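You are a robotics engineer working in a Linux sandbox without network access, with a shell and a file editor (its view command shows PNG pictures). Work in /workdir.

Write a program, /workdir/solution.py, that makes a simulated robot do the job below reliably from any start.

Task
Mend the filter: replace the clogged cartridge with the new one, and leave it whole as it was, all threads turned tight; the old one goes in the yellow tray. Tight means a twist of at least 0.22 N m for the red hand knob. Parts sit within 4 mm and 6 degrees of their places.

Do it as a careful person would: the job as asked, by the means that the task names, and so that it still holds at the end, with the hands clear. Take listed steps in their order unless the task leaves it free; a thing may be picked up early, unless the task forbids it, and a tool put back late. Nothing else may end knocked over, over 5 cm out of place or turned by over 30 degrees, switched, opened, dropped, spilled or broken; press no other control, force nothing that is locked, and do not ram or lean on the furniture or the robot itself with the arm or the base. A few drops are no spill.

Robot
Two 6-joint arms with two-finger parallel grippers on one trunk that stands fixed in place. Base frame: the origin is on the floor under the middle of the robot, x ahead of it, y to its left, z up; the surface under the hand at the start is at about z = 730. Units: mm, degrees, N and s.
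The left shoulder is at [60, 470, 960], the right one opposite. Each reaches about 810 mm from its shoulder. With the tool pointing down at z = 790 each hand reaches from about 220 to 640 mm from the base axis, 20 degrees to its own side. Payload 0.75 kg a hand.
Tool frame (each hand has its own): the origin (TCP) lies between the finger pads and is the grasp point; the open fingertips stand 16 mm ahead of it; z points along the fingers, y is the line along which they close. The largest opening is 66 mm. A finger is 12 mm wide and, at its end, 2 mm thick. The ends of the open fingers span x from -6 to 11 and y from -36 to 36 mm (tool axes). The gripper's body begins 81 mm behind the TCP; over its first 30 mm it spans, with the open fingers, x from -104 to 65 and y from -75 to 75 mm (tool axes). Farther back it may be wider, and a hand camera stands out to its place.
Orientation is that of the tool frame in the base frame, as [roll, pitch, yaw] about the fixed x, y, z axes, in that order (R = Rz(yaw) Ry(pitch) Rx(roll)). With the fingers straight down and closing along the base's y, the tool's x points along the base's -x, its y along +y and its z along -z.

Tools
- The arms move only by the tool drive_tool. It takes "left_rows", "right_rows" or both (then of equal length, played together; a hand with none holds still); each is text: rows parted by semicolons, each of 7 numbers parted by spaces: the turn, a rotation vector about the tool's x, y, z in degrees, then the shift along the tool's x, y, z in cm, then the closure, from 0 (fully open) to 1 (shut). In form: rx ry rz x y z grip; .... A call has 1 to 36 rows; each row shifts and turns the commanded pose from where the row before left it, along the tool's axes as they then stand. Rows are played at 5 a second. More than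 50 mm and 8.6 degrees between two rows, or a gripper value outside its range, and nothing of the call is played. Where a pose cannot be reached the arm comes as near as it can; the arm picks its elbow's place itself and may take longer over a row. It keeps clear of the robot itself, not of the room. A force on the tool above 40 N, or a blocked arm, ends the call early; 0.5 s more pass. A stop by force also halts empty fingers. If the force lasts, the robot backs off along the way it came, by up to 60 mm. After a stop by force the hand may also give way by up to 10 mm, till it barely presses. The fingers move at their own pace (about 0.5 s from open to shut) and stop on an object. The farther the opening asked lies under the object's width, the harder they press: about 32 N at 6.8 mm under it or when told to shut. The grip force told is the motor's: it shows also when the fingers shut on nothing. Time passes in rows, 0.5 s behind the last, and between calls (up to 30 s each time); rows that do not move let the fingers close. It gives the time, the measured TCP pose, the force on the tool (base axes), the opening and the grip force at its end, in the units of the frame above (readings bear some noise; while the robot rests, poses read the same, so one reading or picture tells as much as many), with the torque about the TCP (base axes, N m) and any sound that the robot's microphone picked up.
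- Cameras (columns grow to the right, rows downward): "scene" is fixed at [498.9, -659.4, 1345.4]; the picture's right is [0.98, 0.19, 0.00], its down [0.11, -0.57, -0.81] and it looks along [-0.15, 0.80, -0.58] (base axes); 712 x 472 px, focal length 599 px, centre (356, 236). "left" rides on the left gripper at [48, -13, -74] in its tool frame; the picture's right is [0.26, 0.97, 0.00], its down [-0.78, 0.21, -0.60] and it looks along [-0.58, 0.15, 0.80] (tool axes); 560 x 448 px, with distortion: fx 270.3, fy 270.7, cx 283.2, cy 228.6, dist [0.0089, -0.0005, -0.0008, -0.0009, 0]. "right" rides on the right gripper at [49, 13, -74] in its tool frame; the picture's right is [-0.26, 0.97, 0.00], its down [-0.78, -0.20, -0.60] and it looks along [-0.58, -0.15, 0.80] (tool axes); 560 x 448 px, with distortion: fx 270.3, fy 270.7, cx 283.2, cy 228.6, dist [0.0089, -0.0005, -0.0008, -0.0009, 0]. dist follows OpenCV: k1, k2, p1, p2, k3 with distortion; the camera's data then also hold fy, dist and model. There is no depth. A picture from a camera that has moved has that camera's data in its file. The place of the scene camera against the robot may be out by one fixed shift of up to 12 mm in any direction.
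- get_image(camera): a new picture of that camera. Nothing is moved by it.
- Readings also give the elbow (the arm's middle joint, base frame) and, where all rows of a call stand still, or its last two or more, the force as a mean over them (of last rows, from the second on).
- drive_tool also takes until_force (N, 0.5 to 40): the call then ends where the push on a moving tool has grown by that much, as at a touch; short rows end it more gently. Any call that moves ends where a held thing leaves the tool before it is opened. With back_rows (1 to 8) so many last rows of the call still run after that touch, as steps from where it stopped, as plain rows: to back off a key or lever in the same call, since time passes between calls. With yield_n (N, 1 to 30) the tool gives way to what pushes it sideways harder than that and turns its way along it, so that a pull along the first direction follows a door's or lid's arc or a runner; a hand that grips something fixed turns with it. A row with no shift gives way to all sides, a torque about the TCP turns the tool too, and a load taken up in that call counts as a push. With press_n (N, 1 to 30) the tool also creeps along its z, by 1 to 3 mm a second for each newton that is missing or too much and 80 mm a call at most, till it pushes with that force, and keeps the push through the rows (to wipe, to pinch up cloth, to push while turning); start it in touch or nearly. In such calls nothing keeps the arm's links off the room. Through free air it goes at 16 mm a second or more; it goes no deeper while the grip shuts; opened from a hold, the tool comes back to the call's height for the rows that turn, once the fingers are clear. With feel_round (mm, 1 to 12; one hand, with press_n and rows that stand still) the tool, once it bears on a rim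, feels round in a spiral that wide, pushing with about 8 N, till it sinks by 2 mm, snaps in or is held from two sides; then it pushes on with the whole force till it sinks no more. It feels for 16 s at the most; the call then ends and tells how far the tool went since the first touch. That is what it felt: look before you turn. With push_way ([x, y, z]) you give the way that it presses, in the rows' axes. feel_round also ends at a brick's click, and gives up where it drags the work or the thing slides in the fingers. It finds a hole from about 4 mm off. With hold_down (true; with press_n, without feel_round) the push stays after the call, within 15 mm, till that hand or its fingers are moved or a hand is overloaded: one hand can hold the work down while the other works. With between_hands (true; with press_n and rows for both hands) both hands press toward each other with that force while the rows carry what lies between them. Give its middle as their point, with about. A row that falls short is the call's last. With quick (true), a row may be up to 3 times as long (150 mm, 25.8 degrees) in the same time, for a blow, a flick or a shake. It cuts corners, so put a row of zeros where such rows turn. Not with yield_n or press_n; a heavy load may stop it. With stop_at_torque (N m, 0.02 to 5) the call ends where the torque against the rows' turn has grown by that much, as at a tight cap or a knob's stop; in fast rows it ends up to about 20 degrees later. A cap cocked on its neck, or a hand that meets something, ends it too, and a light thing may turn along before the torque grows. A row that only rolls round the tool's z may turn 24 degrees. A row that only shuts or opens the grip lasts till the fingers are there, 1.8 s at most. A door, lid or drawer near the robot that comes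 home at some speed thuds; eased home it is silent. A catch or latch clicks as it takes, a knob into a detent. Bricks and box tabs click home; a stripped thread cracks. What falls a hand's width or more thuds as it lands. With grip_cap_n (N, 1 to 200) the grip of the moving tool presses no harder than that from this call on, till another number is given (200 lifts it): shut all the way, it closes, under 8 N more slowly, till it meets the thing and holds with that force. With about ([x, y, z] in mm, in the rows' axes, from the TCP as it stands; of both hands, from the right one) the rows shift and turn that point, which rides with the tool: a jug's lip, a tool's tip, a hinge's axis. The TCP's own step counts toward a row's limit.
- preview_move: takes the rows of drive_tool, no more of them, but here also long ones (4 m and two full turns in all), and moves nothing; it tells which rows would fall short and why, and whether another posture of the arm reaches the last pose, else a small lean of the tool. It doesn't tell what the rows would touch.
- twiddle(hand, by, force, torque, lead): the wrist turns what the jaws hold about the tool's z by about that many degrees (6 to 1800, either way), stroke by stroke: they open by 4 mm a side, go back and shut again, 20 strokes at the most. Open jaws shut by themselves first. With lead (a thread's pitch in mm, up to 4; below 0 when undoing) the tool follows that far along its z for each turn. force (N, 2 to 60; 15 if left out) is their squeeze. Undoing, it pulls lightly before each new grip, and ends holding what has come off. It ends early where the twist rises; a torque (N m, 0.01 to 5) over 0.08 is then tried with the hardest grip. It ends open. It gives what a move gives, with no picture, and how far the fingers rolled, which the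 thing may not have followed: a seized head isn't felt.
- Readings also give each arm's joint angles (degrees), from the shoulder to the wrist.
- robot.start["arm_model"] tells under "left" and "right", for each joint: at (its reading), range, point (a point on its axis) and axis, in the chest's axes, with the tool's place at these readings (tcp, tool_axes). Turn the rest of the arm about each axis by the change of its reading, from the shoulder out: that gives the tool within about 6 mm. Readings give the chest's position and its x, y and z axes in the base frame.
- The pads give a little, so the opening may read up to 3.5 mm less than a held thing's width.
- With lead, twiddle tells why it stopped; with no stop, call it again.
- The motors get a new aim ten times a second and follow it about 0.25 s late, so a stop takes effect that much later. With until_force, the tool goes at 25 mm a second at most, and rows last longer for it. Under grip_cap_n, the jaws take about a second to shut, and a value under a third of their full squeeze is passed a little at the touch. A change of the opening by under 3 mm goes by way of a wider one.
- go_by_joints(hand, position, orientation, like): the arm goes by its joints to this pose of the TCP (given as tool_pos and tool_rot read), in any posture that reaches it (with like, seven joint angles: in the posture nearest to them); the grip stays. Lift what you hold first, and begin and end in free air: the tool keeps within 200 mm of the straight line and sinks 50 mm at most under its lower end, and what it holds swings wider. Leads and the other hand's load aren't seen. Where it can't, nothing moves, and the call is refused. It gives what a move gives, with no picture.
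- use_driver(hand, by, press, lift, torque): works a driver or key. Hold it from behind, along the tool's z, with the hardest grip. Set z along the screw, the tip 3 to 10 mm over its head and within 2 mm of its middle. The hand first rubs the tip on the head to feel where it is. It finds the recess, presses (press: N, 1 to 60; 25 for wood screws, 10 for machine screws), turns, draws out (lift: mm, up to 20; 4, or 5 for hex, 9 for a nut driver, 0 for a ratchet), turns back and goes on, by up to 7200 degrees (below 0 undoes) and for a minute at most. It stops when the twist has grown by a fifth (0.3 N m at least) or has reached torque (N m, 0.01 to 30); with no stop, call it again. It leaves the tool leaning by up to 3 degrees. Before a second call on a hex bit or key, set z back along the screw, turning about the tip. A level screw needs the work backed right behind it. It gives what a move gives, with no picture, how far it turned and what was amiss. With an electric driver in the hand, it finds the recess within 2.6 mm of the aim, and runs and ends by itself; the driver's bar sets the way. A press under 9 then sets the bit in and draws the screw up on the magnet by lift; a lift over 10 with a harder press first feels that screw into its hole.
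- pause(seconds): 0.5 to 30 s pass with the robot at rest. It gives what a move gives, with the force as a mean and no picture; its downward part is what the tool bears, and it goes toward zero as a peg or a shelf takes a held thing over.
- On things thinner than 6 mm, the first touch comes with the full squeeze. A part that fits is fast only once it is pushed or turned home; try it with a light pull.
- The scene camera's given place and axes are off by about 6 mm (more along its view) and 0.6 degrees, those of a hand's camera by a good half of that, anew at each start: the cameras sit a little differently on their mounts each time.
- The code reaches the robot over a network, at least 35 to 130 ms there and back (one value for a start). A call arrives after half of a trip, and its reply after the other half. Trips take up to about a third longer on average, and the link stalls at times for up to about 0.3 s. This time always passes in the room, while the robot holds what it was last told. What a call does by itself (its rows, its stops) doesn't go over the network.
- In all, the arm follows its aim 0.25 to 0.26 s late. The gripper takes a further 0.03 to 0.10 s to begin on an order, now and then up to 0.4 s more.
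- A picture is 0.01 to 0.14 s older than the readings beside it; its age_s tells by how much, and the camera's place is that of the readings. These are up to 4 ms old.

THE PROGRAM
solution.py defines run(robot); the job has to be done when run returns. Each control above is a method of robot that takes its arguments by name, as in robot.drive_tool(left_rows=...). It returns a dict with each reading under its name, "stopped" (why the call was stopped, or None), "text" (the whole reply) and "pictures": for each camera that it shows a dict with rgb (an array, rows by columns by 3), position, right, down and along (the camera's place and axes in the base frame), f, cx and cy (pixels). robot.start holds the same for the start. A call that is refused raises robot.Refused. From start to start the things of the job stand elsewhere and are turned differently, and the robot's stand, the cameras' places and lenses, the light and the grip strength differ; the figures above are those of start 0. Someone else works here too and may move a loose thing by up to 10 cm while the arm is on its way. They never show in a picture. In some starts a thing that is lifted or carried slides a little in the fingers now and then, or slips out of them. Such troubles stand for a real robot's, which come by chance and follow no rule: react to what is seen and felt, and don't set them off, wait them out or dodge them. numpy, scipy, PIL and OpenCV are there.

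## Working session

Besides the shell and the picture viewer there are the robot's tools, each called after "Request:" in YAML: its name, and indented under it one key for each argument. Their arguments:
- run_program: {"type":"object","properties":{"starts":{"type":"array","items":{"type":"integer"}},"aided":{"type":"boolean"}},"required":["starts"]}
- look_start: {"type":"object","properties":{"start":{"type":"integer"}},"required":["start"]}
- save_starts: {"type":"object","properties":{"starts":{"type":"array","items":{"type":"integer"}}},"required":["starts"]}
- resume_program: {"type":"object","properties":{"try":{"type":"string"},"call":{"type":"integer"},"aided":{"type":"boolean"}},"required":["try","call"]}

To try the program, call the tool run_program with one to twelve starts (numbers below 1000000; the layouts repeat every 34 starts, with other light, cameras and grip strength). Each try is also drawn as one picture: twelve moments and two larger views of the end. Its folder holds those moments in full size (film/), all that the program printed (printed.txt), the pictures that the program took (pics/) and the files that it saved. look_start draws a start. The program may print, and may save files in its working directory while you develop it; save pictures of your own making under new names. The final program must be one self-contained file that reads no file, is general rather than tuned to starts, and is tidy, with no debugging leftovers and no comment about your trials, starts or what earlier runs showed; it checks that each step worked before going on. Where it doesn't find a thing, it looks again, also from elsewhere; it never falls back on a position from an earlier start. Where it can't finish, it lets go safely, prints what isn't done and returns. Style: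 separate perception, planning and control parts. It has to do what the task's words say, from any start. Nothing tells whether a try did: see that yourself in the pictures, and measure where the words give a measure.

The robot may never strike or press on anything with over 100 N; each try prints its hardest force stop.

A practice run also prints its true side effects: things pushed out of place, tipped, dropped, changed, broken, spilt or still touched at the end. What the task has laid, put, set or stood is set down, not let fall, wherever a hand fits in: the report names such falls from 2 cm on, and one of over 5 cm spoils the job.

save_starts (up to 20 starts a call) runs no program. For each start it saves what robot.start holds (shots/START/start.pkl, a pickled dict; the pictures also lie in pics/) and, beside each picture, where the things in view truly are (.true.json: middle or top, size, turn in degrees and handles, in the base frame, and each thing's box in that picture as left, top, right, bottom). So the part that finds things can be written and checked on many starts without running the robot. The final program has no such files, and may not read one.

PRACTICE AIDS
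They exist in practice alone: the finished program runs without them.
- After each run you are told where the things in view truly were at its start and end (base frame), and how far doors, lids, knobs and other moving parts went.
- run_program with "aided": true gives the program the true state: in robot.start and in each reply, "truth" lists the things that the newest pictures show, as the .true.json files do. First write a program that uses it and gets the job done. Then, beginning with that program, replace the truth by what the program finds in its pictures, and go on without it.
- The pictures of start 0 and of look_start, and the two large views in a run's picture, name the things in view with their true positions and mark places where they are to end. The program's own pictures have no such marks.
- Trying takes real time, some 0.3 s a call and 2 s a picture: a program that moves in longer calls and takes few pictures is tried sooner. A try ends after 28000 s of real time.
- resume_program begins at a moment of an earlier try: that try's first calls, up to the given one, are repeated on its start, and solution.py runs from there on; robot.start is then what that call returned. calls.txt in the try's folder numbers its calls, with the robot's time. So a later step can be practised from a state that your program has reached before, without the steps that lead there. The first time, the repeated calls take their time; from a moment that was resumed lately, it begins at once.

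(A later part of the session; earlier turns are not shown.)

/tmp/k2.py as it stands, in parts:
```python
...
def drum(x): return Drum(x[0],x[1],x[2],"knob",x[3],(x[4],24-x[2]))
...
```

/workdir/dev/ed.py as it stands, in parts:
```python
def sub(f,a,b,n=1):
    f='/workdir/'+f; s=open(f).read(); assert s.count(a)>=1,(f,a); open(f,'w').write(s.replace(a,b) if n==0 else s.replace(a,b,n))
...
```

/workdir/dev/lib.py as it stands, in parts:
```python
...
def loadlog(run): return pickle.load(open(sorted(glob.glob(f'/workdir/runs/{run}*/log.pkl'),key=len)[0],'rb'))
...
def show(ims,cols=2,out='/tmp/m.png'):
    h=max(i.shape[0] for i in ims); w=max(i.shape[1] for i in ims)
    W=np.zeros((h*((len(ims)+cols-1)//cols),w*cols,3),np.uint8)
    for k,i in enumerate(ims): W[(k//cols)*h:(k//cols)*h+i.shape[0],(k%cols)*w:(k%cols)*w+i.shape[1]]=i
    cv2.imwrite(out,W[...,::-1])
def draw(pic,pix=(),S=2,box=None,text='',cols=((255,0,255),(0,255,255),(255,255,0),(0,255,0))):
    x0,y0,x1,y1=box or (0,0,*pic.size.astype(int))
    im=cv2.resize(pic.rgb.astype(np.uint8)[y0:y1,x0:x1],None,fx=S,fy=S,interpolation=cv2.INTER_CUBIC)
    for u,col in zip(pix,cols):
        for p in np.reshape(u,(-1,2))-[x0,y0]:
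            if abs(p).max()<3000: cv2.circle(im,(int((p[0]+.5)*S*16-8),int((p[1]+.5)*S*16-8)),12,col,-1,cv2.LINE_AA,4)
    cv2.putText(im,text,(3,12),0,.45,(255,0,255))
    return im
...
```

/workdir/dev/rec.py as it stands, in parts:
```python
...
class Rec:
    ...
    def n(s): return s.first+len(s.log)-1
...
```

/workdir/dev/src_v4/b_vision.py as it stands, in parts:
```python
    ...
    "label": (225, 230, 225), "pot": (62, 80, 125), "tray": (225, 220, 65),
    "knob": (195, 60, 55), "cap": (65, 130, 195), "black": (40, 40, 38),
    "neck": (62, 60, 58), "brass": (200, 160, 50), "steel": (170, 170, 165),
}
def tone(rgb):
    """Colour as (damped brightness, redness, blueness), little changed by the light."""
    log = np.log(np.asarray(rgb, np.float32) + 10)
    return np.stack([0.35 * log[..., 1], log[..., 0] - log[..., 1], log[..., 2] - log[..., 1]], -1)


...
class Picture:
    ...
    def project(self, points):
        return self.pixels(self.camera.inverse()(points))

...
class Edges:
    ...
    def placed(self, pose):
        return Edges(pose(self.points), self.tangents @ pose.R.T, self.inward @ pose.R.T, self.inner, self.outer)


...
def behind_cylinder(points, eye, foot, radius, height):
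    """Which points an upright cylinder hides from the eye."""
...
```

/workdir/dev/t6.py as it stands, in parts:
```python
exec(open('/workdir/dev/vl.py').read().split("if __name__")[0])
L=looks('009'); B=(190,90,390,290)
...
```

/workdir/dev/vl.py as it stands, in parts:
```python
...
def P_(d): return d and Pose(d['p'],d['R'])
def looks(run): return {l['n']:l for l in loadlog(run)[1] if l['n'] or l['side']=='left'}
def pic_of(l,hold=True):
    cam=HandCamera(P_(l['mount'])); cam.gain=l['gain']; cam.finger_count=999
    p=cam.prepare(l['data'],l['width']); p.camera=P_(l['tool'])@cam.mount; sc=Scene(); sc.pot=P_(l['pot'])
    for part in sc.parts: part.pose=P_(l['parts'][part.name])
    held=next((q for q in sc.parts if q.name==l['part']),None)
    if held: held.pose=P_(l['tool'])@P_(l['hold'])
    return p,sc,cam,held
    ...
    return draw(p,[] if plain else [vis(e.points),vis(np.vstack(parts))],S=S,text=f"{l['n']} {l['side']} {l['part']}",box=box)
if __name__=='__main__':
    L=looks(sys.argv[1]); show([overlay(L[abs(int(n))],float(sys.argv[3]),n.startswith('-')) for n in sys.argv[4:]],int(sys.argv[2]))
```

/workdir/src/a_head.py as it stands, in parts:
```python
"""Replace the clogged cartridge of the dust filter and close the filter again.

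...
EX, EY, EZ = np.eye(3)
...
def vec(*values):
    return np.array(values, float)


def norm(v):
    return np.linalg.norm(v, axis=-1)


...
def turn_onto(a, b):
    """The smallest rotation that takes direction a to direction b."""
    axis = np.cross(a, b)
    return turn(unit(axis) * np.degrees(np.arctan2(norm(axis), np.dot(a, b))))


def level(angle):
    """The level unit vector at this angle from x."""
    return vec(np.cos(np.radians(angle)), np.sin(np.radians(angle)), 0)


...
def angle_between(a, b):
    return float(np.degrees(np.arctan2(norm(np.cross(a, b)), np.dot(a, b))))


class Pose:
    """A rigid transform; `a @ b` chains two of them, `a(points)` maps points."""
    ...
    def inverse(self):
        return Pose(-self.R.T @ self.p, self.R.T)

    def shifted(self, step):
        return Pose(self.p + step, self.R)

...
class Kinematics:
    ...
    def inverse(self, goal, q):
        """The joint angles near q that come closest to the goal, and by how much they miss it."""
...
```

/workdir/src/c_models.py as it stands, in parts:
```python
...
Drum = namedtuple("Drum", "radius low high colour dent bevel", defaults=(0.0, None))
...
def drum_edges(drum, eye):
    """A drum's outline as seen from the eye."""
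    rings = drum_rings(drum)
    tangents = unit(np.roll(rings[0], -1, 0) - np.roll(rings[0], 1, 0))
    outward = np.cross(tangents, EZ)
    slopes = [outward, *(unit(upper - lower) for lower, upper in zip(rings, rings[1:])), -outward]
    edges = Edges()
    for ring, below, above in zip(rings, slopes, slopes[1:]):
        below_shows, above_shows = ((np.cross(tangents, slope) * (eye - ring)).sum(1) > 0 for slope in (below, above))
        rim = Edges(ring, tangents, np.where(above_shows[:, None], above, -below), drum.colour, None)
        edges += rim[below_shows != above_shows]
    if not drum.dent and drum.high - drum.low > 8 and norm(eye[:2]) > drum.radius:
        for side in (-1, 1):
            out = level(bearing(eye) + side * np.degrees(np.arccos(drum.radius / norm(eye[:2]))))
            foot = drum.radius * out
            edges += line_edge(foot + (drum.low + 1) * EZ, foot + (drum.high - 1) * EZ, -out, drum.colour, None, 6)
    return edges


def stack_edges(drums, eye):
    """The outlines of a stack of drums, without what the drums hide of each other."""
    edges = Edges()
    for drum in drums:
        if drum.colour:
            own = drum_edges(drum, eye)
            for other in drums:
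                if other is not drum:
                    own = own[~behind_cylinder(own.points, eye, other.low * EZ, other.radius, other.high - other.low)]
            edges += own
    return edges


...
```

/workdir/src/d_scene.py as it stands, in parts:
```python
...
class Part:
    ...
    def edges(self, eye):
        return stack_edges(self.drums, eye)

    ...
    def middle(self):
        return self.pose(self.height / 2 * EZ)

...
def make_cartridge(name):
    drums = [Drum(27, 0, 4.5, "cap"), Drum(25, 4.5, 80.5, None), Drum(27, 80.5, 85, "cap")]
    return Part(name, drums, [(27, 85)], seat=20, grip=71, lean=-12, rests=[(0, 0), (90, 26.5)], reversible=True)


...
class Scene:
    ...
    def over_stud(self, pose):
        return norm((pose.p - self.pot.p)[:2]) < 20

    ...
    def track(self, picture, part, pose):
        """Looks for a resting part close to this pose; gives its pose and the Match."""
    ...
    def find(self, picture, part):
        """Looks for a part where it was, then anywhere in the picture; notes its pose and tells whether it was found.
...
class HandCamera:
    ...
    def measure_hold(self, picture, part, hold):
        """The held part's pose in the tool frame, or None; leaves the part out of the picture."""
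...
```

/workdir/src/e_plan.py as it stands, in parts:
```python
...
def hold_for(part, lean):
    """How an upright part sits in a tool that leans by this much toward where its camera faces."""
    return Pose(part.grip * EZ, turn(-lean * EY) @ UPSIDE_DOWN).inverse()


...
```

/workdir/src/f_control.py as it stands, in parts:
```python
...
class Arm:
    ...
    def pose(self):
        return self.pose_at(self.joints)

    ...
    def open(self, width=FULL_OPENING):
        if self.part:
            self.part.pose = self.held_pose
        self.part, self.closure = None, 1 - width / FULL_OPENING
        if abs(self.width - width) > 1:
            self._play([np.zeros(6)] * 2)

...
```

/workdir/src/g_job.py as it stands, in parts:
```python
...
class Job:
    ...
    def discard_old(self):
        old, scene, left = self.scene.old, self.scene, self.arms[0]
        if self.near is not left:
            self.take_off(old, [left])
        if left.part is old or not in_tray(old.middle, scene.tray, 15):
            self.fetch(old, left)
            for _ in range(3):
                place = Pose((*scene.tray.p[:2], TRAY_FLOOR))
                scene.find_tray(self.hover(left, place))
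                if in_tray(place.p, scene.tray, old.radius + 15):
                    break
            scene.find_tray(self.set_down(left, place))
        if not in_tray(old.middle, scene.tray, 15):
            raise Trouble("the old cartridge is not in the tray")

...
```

View /tmp/m.png

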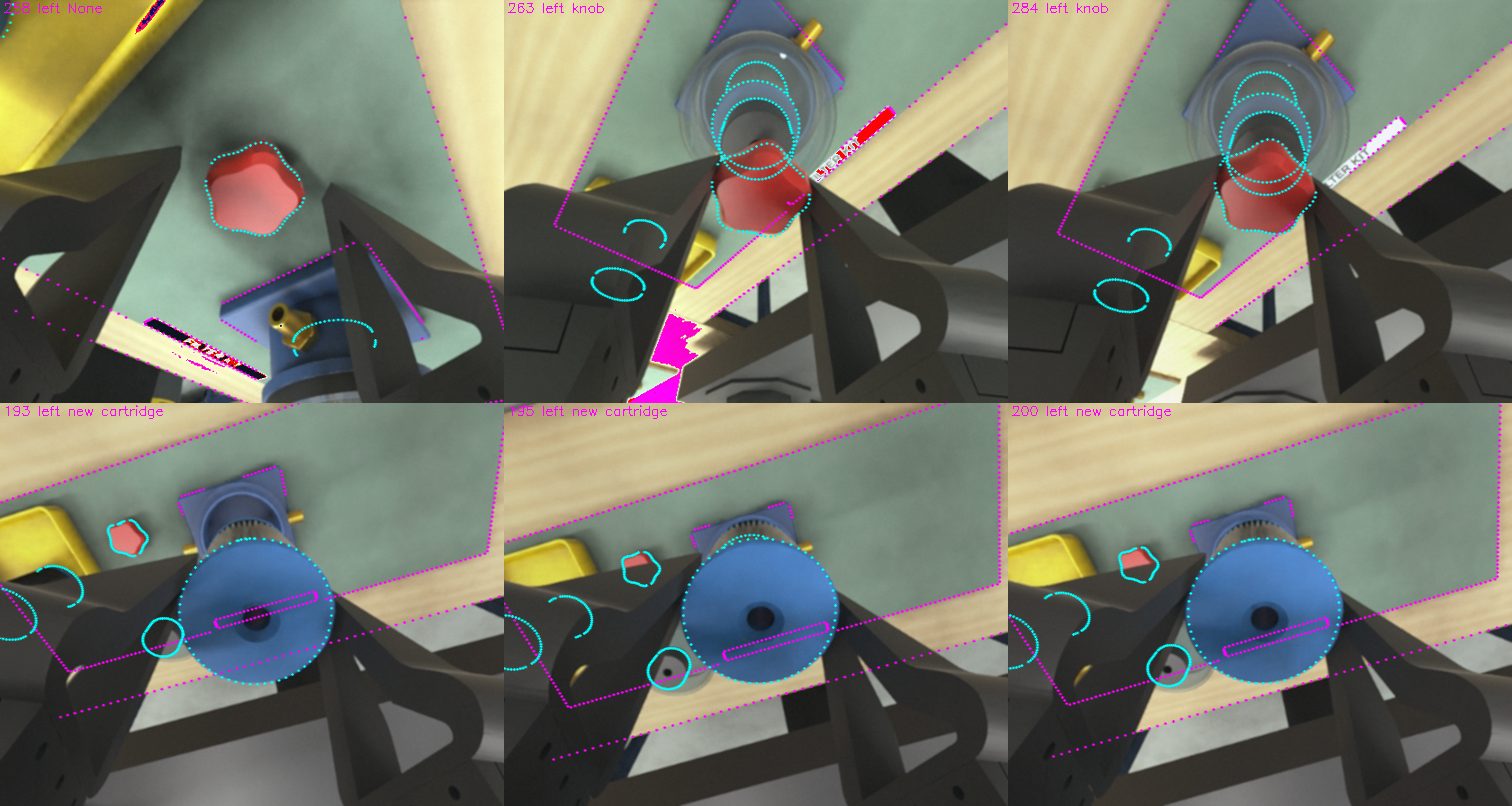

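```bash
cd /workdir && cat > dev/z.py <<'EOF'
"""zoom: z.py scale x0 y0 x1 y1 cols run:n[:p] ..."""
import sys; A=sys.argv[1:]; __name__='x'
exec(open('/workdir/dev/vl.py').read())
C={}
ims=[]
for a in A[6:]:
    r,n,*pl=a.split(':'); C[r]=C.get(r) or looks(r)
    l=C[r][int(n)]; p,sc,cam,held=pic_of(l); p.rgb=np.clip(p.rgb,0,255); eye=p.camera.p
    pts=np.vstack([q.edges(q.pose.inverse()(eye)).placed(q.pose).points for q in sc.parts if q.pose is not None])
    ims.append(draw(p,[] if pl else [[],p.project(pts[p.camera.inverse()(pts)[:,2]>10])],S=float(A[0]),box=tuple(map(int,A[1:5])),text=a))
show(ims,int(A[5]))
EOF
rm /tmp/m.png; python3 dev/z.py 2 180 100 390 330 3 014_start2:258:p 014_start2:284:p 014_start2:193:p 014_start21:126:p 014_start21:128:p 014_start21:186:p
python3 - <<'EOF'
exec(open('/workdir/dev/lib.py').read())
L=loadlog('014_start2')[1]; l=[x for x in L if x['n']==284][0]; print(l['truth']['red hand knob']); print(l['truth']['new cartridge']); print(l['truth']['filter hood'])
EOF
```

```text
{'name': 'red hand knob', 'centre': [425.0, 48.0, 899.0], 'size': [38.0, 36.0, 24.0], 'yaw': -4.0, 'tilt': 1, 'foot_top_z': [887.0, 912.0]}
{'name': 'new cartridge', 'centre': [422.0, 50.0, 804.0], 'size': [54.0, 54.0, 85.0], 'yaw': -18.0, 'tilt': 0, 'foot_top_z': [762.0, 847.0]}
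{'name': 'filter hood', 'centre': [422.0, 48.0, 834.0], 'size': [98.0, 98.0, 77.0], 'yaw': -82.0, 'tilt': 0, 'foot_top_z': [796.0, 873.0]}
```

View /tmp/m.png

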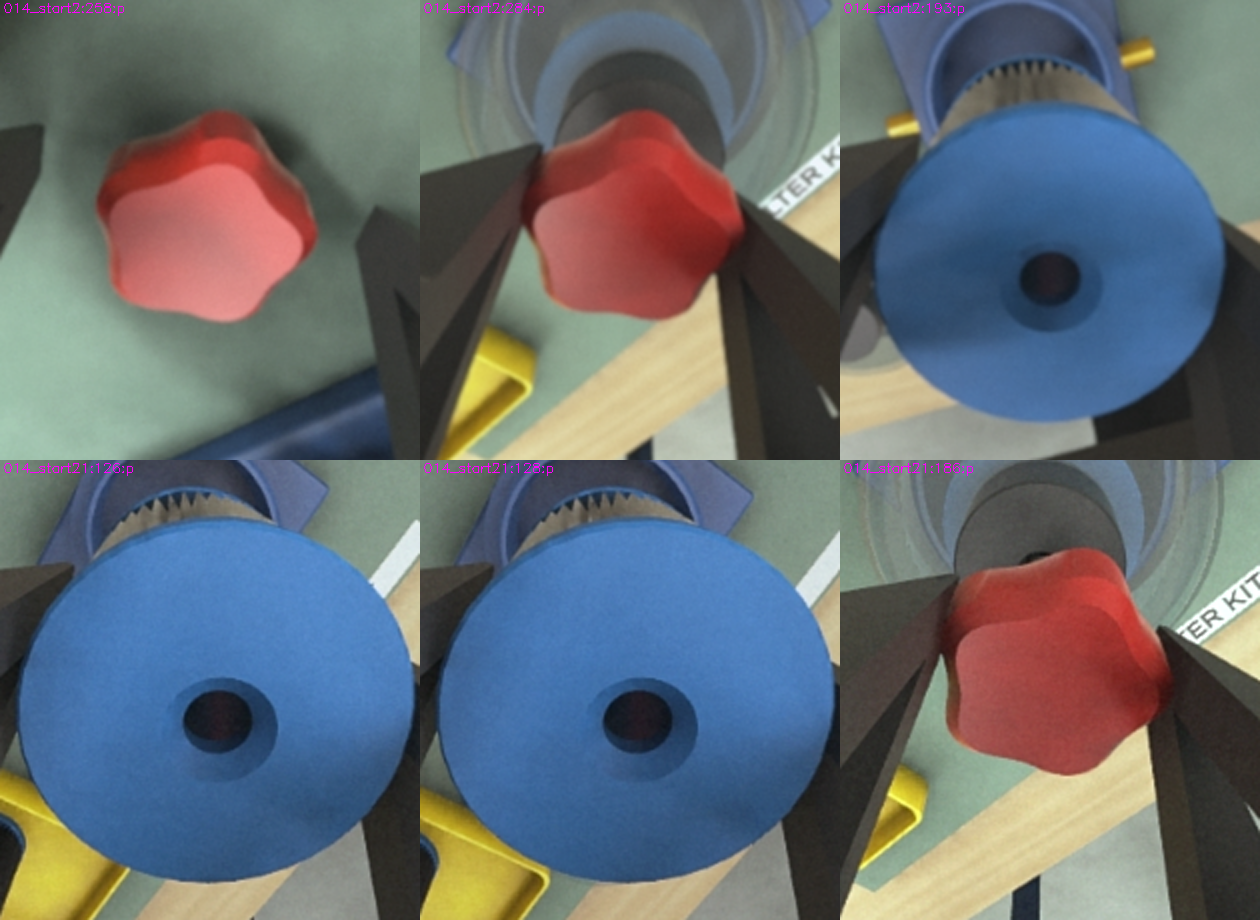

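```bash
cd /workdir && cp -r src dev/src_v5 && cat > dev/ev.py <<'EOF'
"""offline check of track / measure_hold on logged aided looks"""
import sys; A=sys.argv[1:]; __name__='x'
exec(open('/workdir/dev/vl.py').read())
from multiprocessing import get_context
import os,collections
TRUE = {"old cartridge": "clogged cartridge", "new cartridge": "new cartridge", "hood": "filter hood", "knob": "red hand knob"}
def one(run):
    rng=np.random.default_rng(0); out=[]
    for n,l in looks(run).items():
        if not l['located'] or l['P'] is None: continue
        p,sc,cam,held=pic_of(l)
        def truth(q):
            t=l['truth'].get(TRUE[q.name]); return t and (vec(*t['centre'])-l['P'],t['tilt'])
        if held:
            T=truth(held); h=P_(l['hold']); tool=P_(l['tool'])
            if not T or angle_between(h.axis,hold_for(held,held.lean).axis)>15: continue
            nom=hold_for(held,held.lean); prior=Pose(nom.p+rng.normal(0,1.5,3)*(1,0,1),turn_onto(h.axis,nom.axis)@h.R)
            r=cam.measure_hold(p,held,prior)
            e=None if r is None else (tool@r)(held.height/2*EZ)-T[0]
            out.append(('held '+held.name,run,n,e,None if r is None else angle_between((tool@r).axis,EZ)-T[1]))
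        else:
            for q in sc.parts:
                T=truth(q)
                if not T or q.pose is None or T[1]>12 or norm(q.middle-T[0])>12 or norm((P_(l['tool']).p-T[0])[:2])>15 or (q.fitted and 0): continue
                top=max((x for x in sc.parts if x.pose is not None and norm((x.middle-T[0])[:2])<10),key=lambda x:x.middle[2])
                if top is not q: continue
                q.fitted=sc.over_stud(q.pose)
                ok=sc.find(p,q)
                out.append((('stud ' if q.fitted else 'rest ')+q.name,run,n,q.middle-T[0] if ok else None,0))
    return out
runs=sorted(os.path.basename(os.path.dirname(f)) for a in A for f in glob.glob(f'/workdir/runs/{a}*/log.pkl'))
import __main__; __main__.one=one; one.__module__='__main__'
with get_context('fork').Pool(os.cpu_count()) as pool: R=sum(pool.map(one,runs),[])
for k in sorted({r[0] for r in R}):
    rs=[r for r in R if r[0]==k]; E=np.array([r[3] for r in rs if r[3] is not None]); d=norm(E[:,:2]); t=np.array([r[4] for r in rs if r[3] is not None])
    print(f"{k:20s} n{len(rs)} lost{len(rs)-len(E)} xy med{np.median(d):.1f} p90 {np.percentile(d,90):.1f} max{d.max():.1f} z{E[:,2].mean():.1f}+-{E[:,2].std():.1f} tilt p90 {np.percentile(abs(t),90):.1f}",
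      'lost:',[f"{r[1][-2:].lstrip('t')}:{r[2]}" for r in rs if r[3] is None][:8],'bad:',[f"{r[1][-2:].lstrip('t')}:{r[2]}" for r in rs if r[3] is not None and norm(r[3][:2])>4][:8])
EOF
nproc; export OMP_NUM_THREADS=1 OPENBLAS_NUM_THREADS=1; time python3 dev/ev.py 014
```

```text
2
held hood            n19 lost0 xy med1.0 p90 2.2 max2.5 z-0.5+-0.6 tilt p90 1.4 lost: [] bad: []
held knob            n21 lost2 xy med1.2 p90 2.5 max3.0 z0.1+-0.7 tilt p90 1.0 lost: ['2:263', '2:265'] bad: []
held new cartridge   n28 lost0 xy med4.2 p90 6.9 max7.7 z-2.4+-1.6 tilt p90 8.4 lost: [] bad: ['0:175', '0:177', '0:181', '2:193', '2:195', '2:200', '2:204', '2:211']
held old cartridge   n8 lost0 xy med1.2 p90 2.7 max4.8 z-0.6+-0.8 tilt p90 1.6 lost: [] bad: ['4:99']
rest hood            n24 lost4 xy med0.9 p90 1.9 max4.9 z-0.1+-0.7 tilt p90 0.0 lost: ['21:146', '21:150', '21:154', '21:158'] bad: ['21:162']
rest knob            n18 lost1 xy med0.8 p90 1.2 max1.7 z-0.2+-0.3 tilt p90 0.0 lost: ['2:258'] bad: []
rest new cartridge   n24 lost0 xy med1.2 p90 1.8 max3.1 z-0.2+-0.9 tilt p90 0.0 lost: [] bad: []
rest old cartridge   n12 lost0 xy med0.9 p90 1.3 max1.6 z-0.1+-0.5 tilt p90 0.0 lost: [] bad: []
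stud hood            n19 lost0 xy med0.7 p90 1.3 max1.5 z0.3+-0.6 tilt p90 0.0 lost: [] bad: []
stud knob            n144 lost1 xy med1.0 p90 1.9 max2.8 z0.1+-0.6 tilt p90 0.0 lost: ['2:125'] bad: []
stud new cartridge   n6 lost0 xy med0.9 p90 1.1 max1.1 z0.0+-0.2 tilt p90 0.0 lost: [] bad: []
stud old cartridge   n11 lost0 xy med0.7 p90 1.2 max1.3 z0.1+-0.2 tilt p90 0.0 lost: [] bad: []
real	0m6.509s
user	0m11.861s
sys	0m0.263s
```

```bash
cd /workdir && export OMP_NUM_THREADS=1 OPENBLAS_NUM_THREADS=1 && python3 - <<'EOF'
exec(open('/workdir/dev/ed.py').read())
sub('src/b_vision.py','''"knob": (195, 60, 55), "cap": (65, 130, 195), "black": (40, 40, 38),
    "neck": (62, 60, 58), "brass": (200, 160, 50), "steel": (170, 170, 165),''','''"knob": (205, 75, 70), "cap": (65, 130, 195), "black": (40, 40, 38),
    "neck": (62, 60, 58), "brass": (200, 160, 50), "steel": (170, 170, 165),
    "paper": (150, 140, 120),''')
sub('src/b_vision.py','''    """Colour as (damped brightness, redness, blueness), little changed by the light."""
    log = np.log(np.asarray(rgb, np.float32) + 10)
    return np.stack([0.35 * log[..., 1], log[..., 0] - log[..., 1], log[..., 2] - log[..., 1]], -1)''',
'''    """Colour as (damped brightness, capped redness, blueness), little changed by light and glare."""
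    red, green, blue = np.moveaxis(np.log(np.asarray(rgb, np.float32) + 10), -1, 0)
    return np.stack([0.35 * green, np.minimum(red - green, 0.65), blue - green], -1)''')
sub('src/c_models.py','''    if not drum.dent and drum.high - drum.low > 8 and''','''    if drum.colour != "paper" and not drum.dent and drum.high - drum.low > 8 and''')
sub('src/c_models.py','''                    own = own[~behind_cylinder(own.points, eye, other.low * EZ, other.radius, other.high - other.low)]''',
'''                    radius = other.radius + 0.03 * np.maximum(0, abs(own.points[:, 2] - other.low) - 20)
                    own = own[~behind_cylinder(own.points, eye, other.low * EZ, radius, other.high - other.low)]''')
sub('src/c_models.py','''"""The outlines of a stack of drums, without what the drums hide of each other."""''','''"""The outlines of a stack of drums, without what the drums hide, or all but hide, of each other."""''')
sub('src/d_scene.py','Drum(25, 4.5, 80.5, None)','Drum(23.5, 4.5, 80.5, "paper")')
EOF
python3 dev/ev.py 014
```

```text
held hood            n19 lost0 xy med1.0 p90 2.2 max2.5 z-0.5+-0.6 tilt p90 1.4 lost: [] bad: []
held knob            n21 lost0 xy med1.3 p90 2.5 max2.9 z0.2+-0.7 tilt p90 0.9 lost: [] bad: []
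held new cartridge   n28 lost1 xy med0.8 p90 1.3 max2.4 z-0.2+-0.5 tilt p90 2.0 lost: ['27:137'] bad: []
held old cartridge   n8 lost0 xy med1.3 p90 1.7 max1.7 z-0.2+-0.8 tilt p90 1.0 lost: [] bad: []
rest hood            n24 lost4 xy med0.9 p90 1.9 max4.9 z-0.1+-0.7 tilt p90 0.0 lost: ['21:146', '21:150', '21:154', '21:158'] bad: ['21:162']
rest knob            n18 lost0 xy med0.8 p90 1.1 max1.5 z-0.1+-0.3 tilt p90 0.0 lost: [] bad: []
rest new cartridge   n24 lost1 xy med1.2 p90 1.8 max3.1 z-0.1+-0.9 tilt p90 0.0 lost: ['2:186'] bad: []
rest old cartridge   n12 lost0 xy med0.9 p90 1.3 max1.7 z-0.1+-0.5 tilt p90 0.0 lost: [] bad: []
stud hood            n19 lost0 xy med0.7 p90 1.3 max1.5 z0.3+-0.6 tilt p90 0.0 lost: [] bad: []
stud knob            n144 lost0 xy med1.0 p90 1.8 max2.7 z0.2+-0.6 tilt p90 0.0 lost: [] bad: []
stud new cartridge   n6 lost0 xy med0.9 p90 1.1 max1.1 z0.0+-0.2 tilt p90 0.0 lost: [] bad: []
stud old cartridge   n11 lost0 xy med0.7 p90 1.2 max1.3 z0.1+-0.2 tilt p90 0.0 lost: [] bad: []
```

```bash
cd /workdir && export OMP_NUM_THREADS=1 OPENBLAS_NUM_THREADS=1 && cat > dev/ev2.py <<'EOF'
import sys; A=sys.argv[1:]; __name__='x'
exec(open('/workdir/dev/vl.py').read())
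import os,collections
TRUE = {"old cartridge": "clogged cartridge", "new cartridge": "new cartridge", "hood": "filter hood", "knob": "red hand knob"}
S=collections.defaultdict(list); rng=np.random.default_rng(0)
for run in sorted(os.path.basename(os.path.dirname(f)) for a in A for f in glob.glob(f'/workdir/runs/{a}*/log.pkl')):
    for n,l in looks(run).items():
        if not l['located'] or l['P'] is None or l['part']: continue
        p,sc,cam,held=pic_of(l)
        for q in sc.parts:
            t=l['truth'].get(TRUE[q.name])
            if not t or q.pose is None: continue
            T=vec(*t['centre'])-l['P']
            if norm(q.middle-T)>12 or norm((P_(l['tool']).p-T)[:2])>45: continue
            top=max((x for x in sc.parts if x.pose is not None and norm((x.middle-T)[:2])<10),key=lambda x:x.middle[2],default=None)
            if top is not q: continue
            q.fitted=sc.over_stud(q.pose)
            pose,m=sc.track(p,q,q.pose); S[q.name,'true',t['tilt']>5].append((m.share,m.count,run[9:],n))
            if q.name!='knob' or rng.random()<.2:
              for k in range(2):
                pose,m=sc.track(p,q,q.pose.shifted(level(rng.uniform(0,360))*rng.uniform(20,50)))
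                if norm(pose.p-q.pose.p)>8: S[q.name,'false',t['tilt']>5].append((-m.share,m.count,run[9:],n))
for k,v in sorted(S.items()): print(k,len(v),[f"{abs(a):.2f}/{b}@{r}:{n}" for a,b,r,n in sorted(v)[:6]])
EOF
python3 dev/ev2.py 014; rm /tmp/m.png;  python3 dev/z.py 1.5 130 40 440 330 3 014_start21:146 014_start21:150 014_start21:162 014_start7:22 014_start7:25 014_start8:109
```

```text
('hood', 'false', False) 74 ['0.18/13@27:105', '0.17/9@27:105', '0.17/9@0:130', '0.16/8@27:107', '0.16/9@7:102', '0.15/6@7:110']
('hood', 'false', True) 12 ['0.21/10@21:162', '0.11/7@21:150', '0.10/7@21:164', '0.09/5@21:146', '0.07/5@21:154', '0.07/4@21:164']
('hood', 'true', False) 37 ['0.90/65@0:128', '0.90/65@2:154', '0.90/65@2:254', '0.90/65@4:90', '0.92/66@4:155', '0.93/67@0:202']
('hood', 'true', True) 6 ['0.54/39@21:146', '0.57/41@21:154', '0.57/41@21:158', '0.58/42@21:150', '0.61/44@21:162', '0.82/59@21:164']
('knob', 'false', False) 63 ['0.13/7@27:61', '0.12/6@0:43', '0.12/6@27:206', '0.11/5@9:22', '0.11/6@7:197', '0.10/6@2:258']
('knob', 'true', False) 162 ['0.83/50@2:258', '0.85/51@2:140', '0.86/50@27:184', '0.87/52@2:256', '0.87/52@21:181', '0.87/52@27:103']
('new cartridge', 'false', False) 62 ['0.26/10@7:40', '0.13/15@9:110', '0.12/6@27:143', '0.12/7@7:40', '0.12/6@27:17', '0.11/12@27:131']
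('new cartridge', 'false', True) 17 ['0.24/30@7:29', '0.23/29@8:15', '0.20/24@7:17', '0.19/21@7:4', '0.18/20@7:17', '0.15/15@4:13']
('new cartridge', 'true', False) 33 ['0.52/46@2:186', '0.58/63@9:110', '0.61/67@9:127', '0.65/71@9:93', '0.73/63@27:131', '0.74/68@27:129']
('new cartridge', 'true', True) 10 ['0.49/61@7:29', '0.51/64@8:3', '0.51/64@8:18', '0.52/65@4:13', '0.52/63@7:17', '0.53/66@4:3']
('old cartridge', 'false', False) 44 ['0.14/6@21:73', '0.12/6@21:71', '0.11/6@27:119', '0.11/4@7:114', '0.10/5@7:114', '0.10/5@7:112']
('old cartridge', 'true', False) 23 ['0.70/52@4:109', '0.73/66@0:155', '0.76/71@2:166', '0.81/42@27:119', '0.82/64@4:118', '0.82/42@21:73']
```

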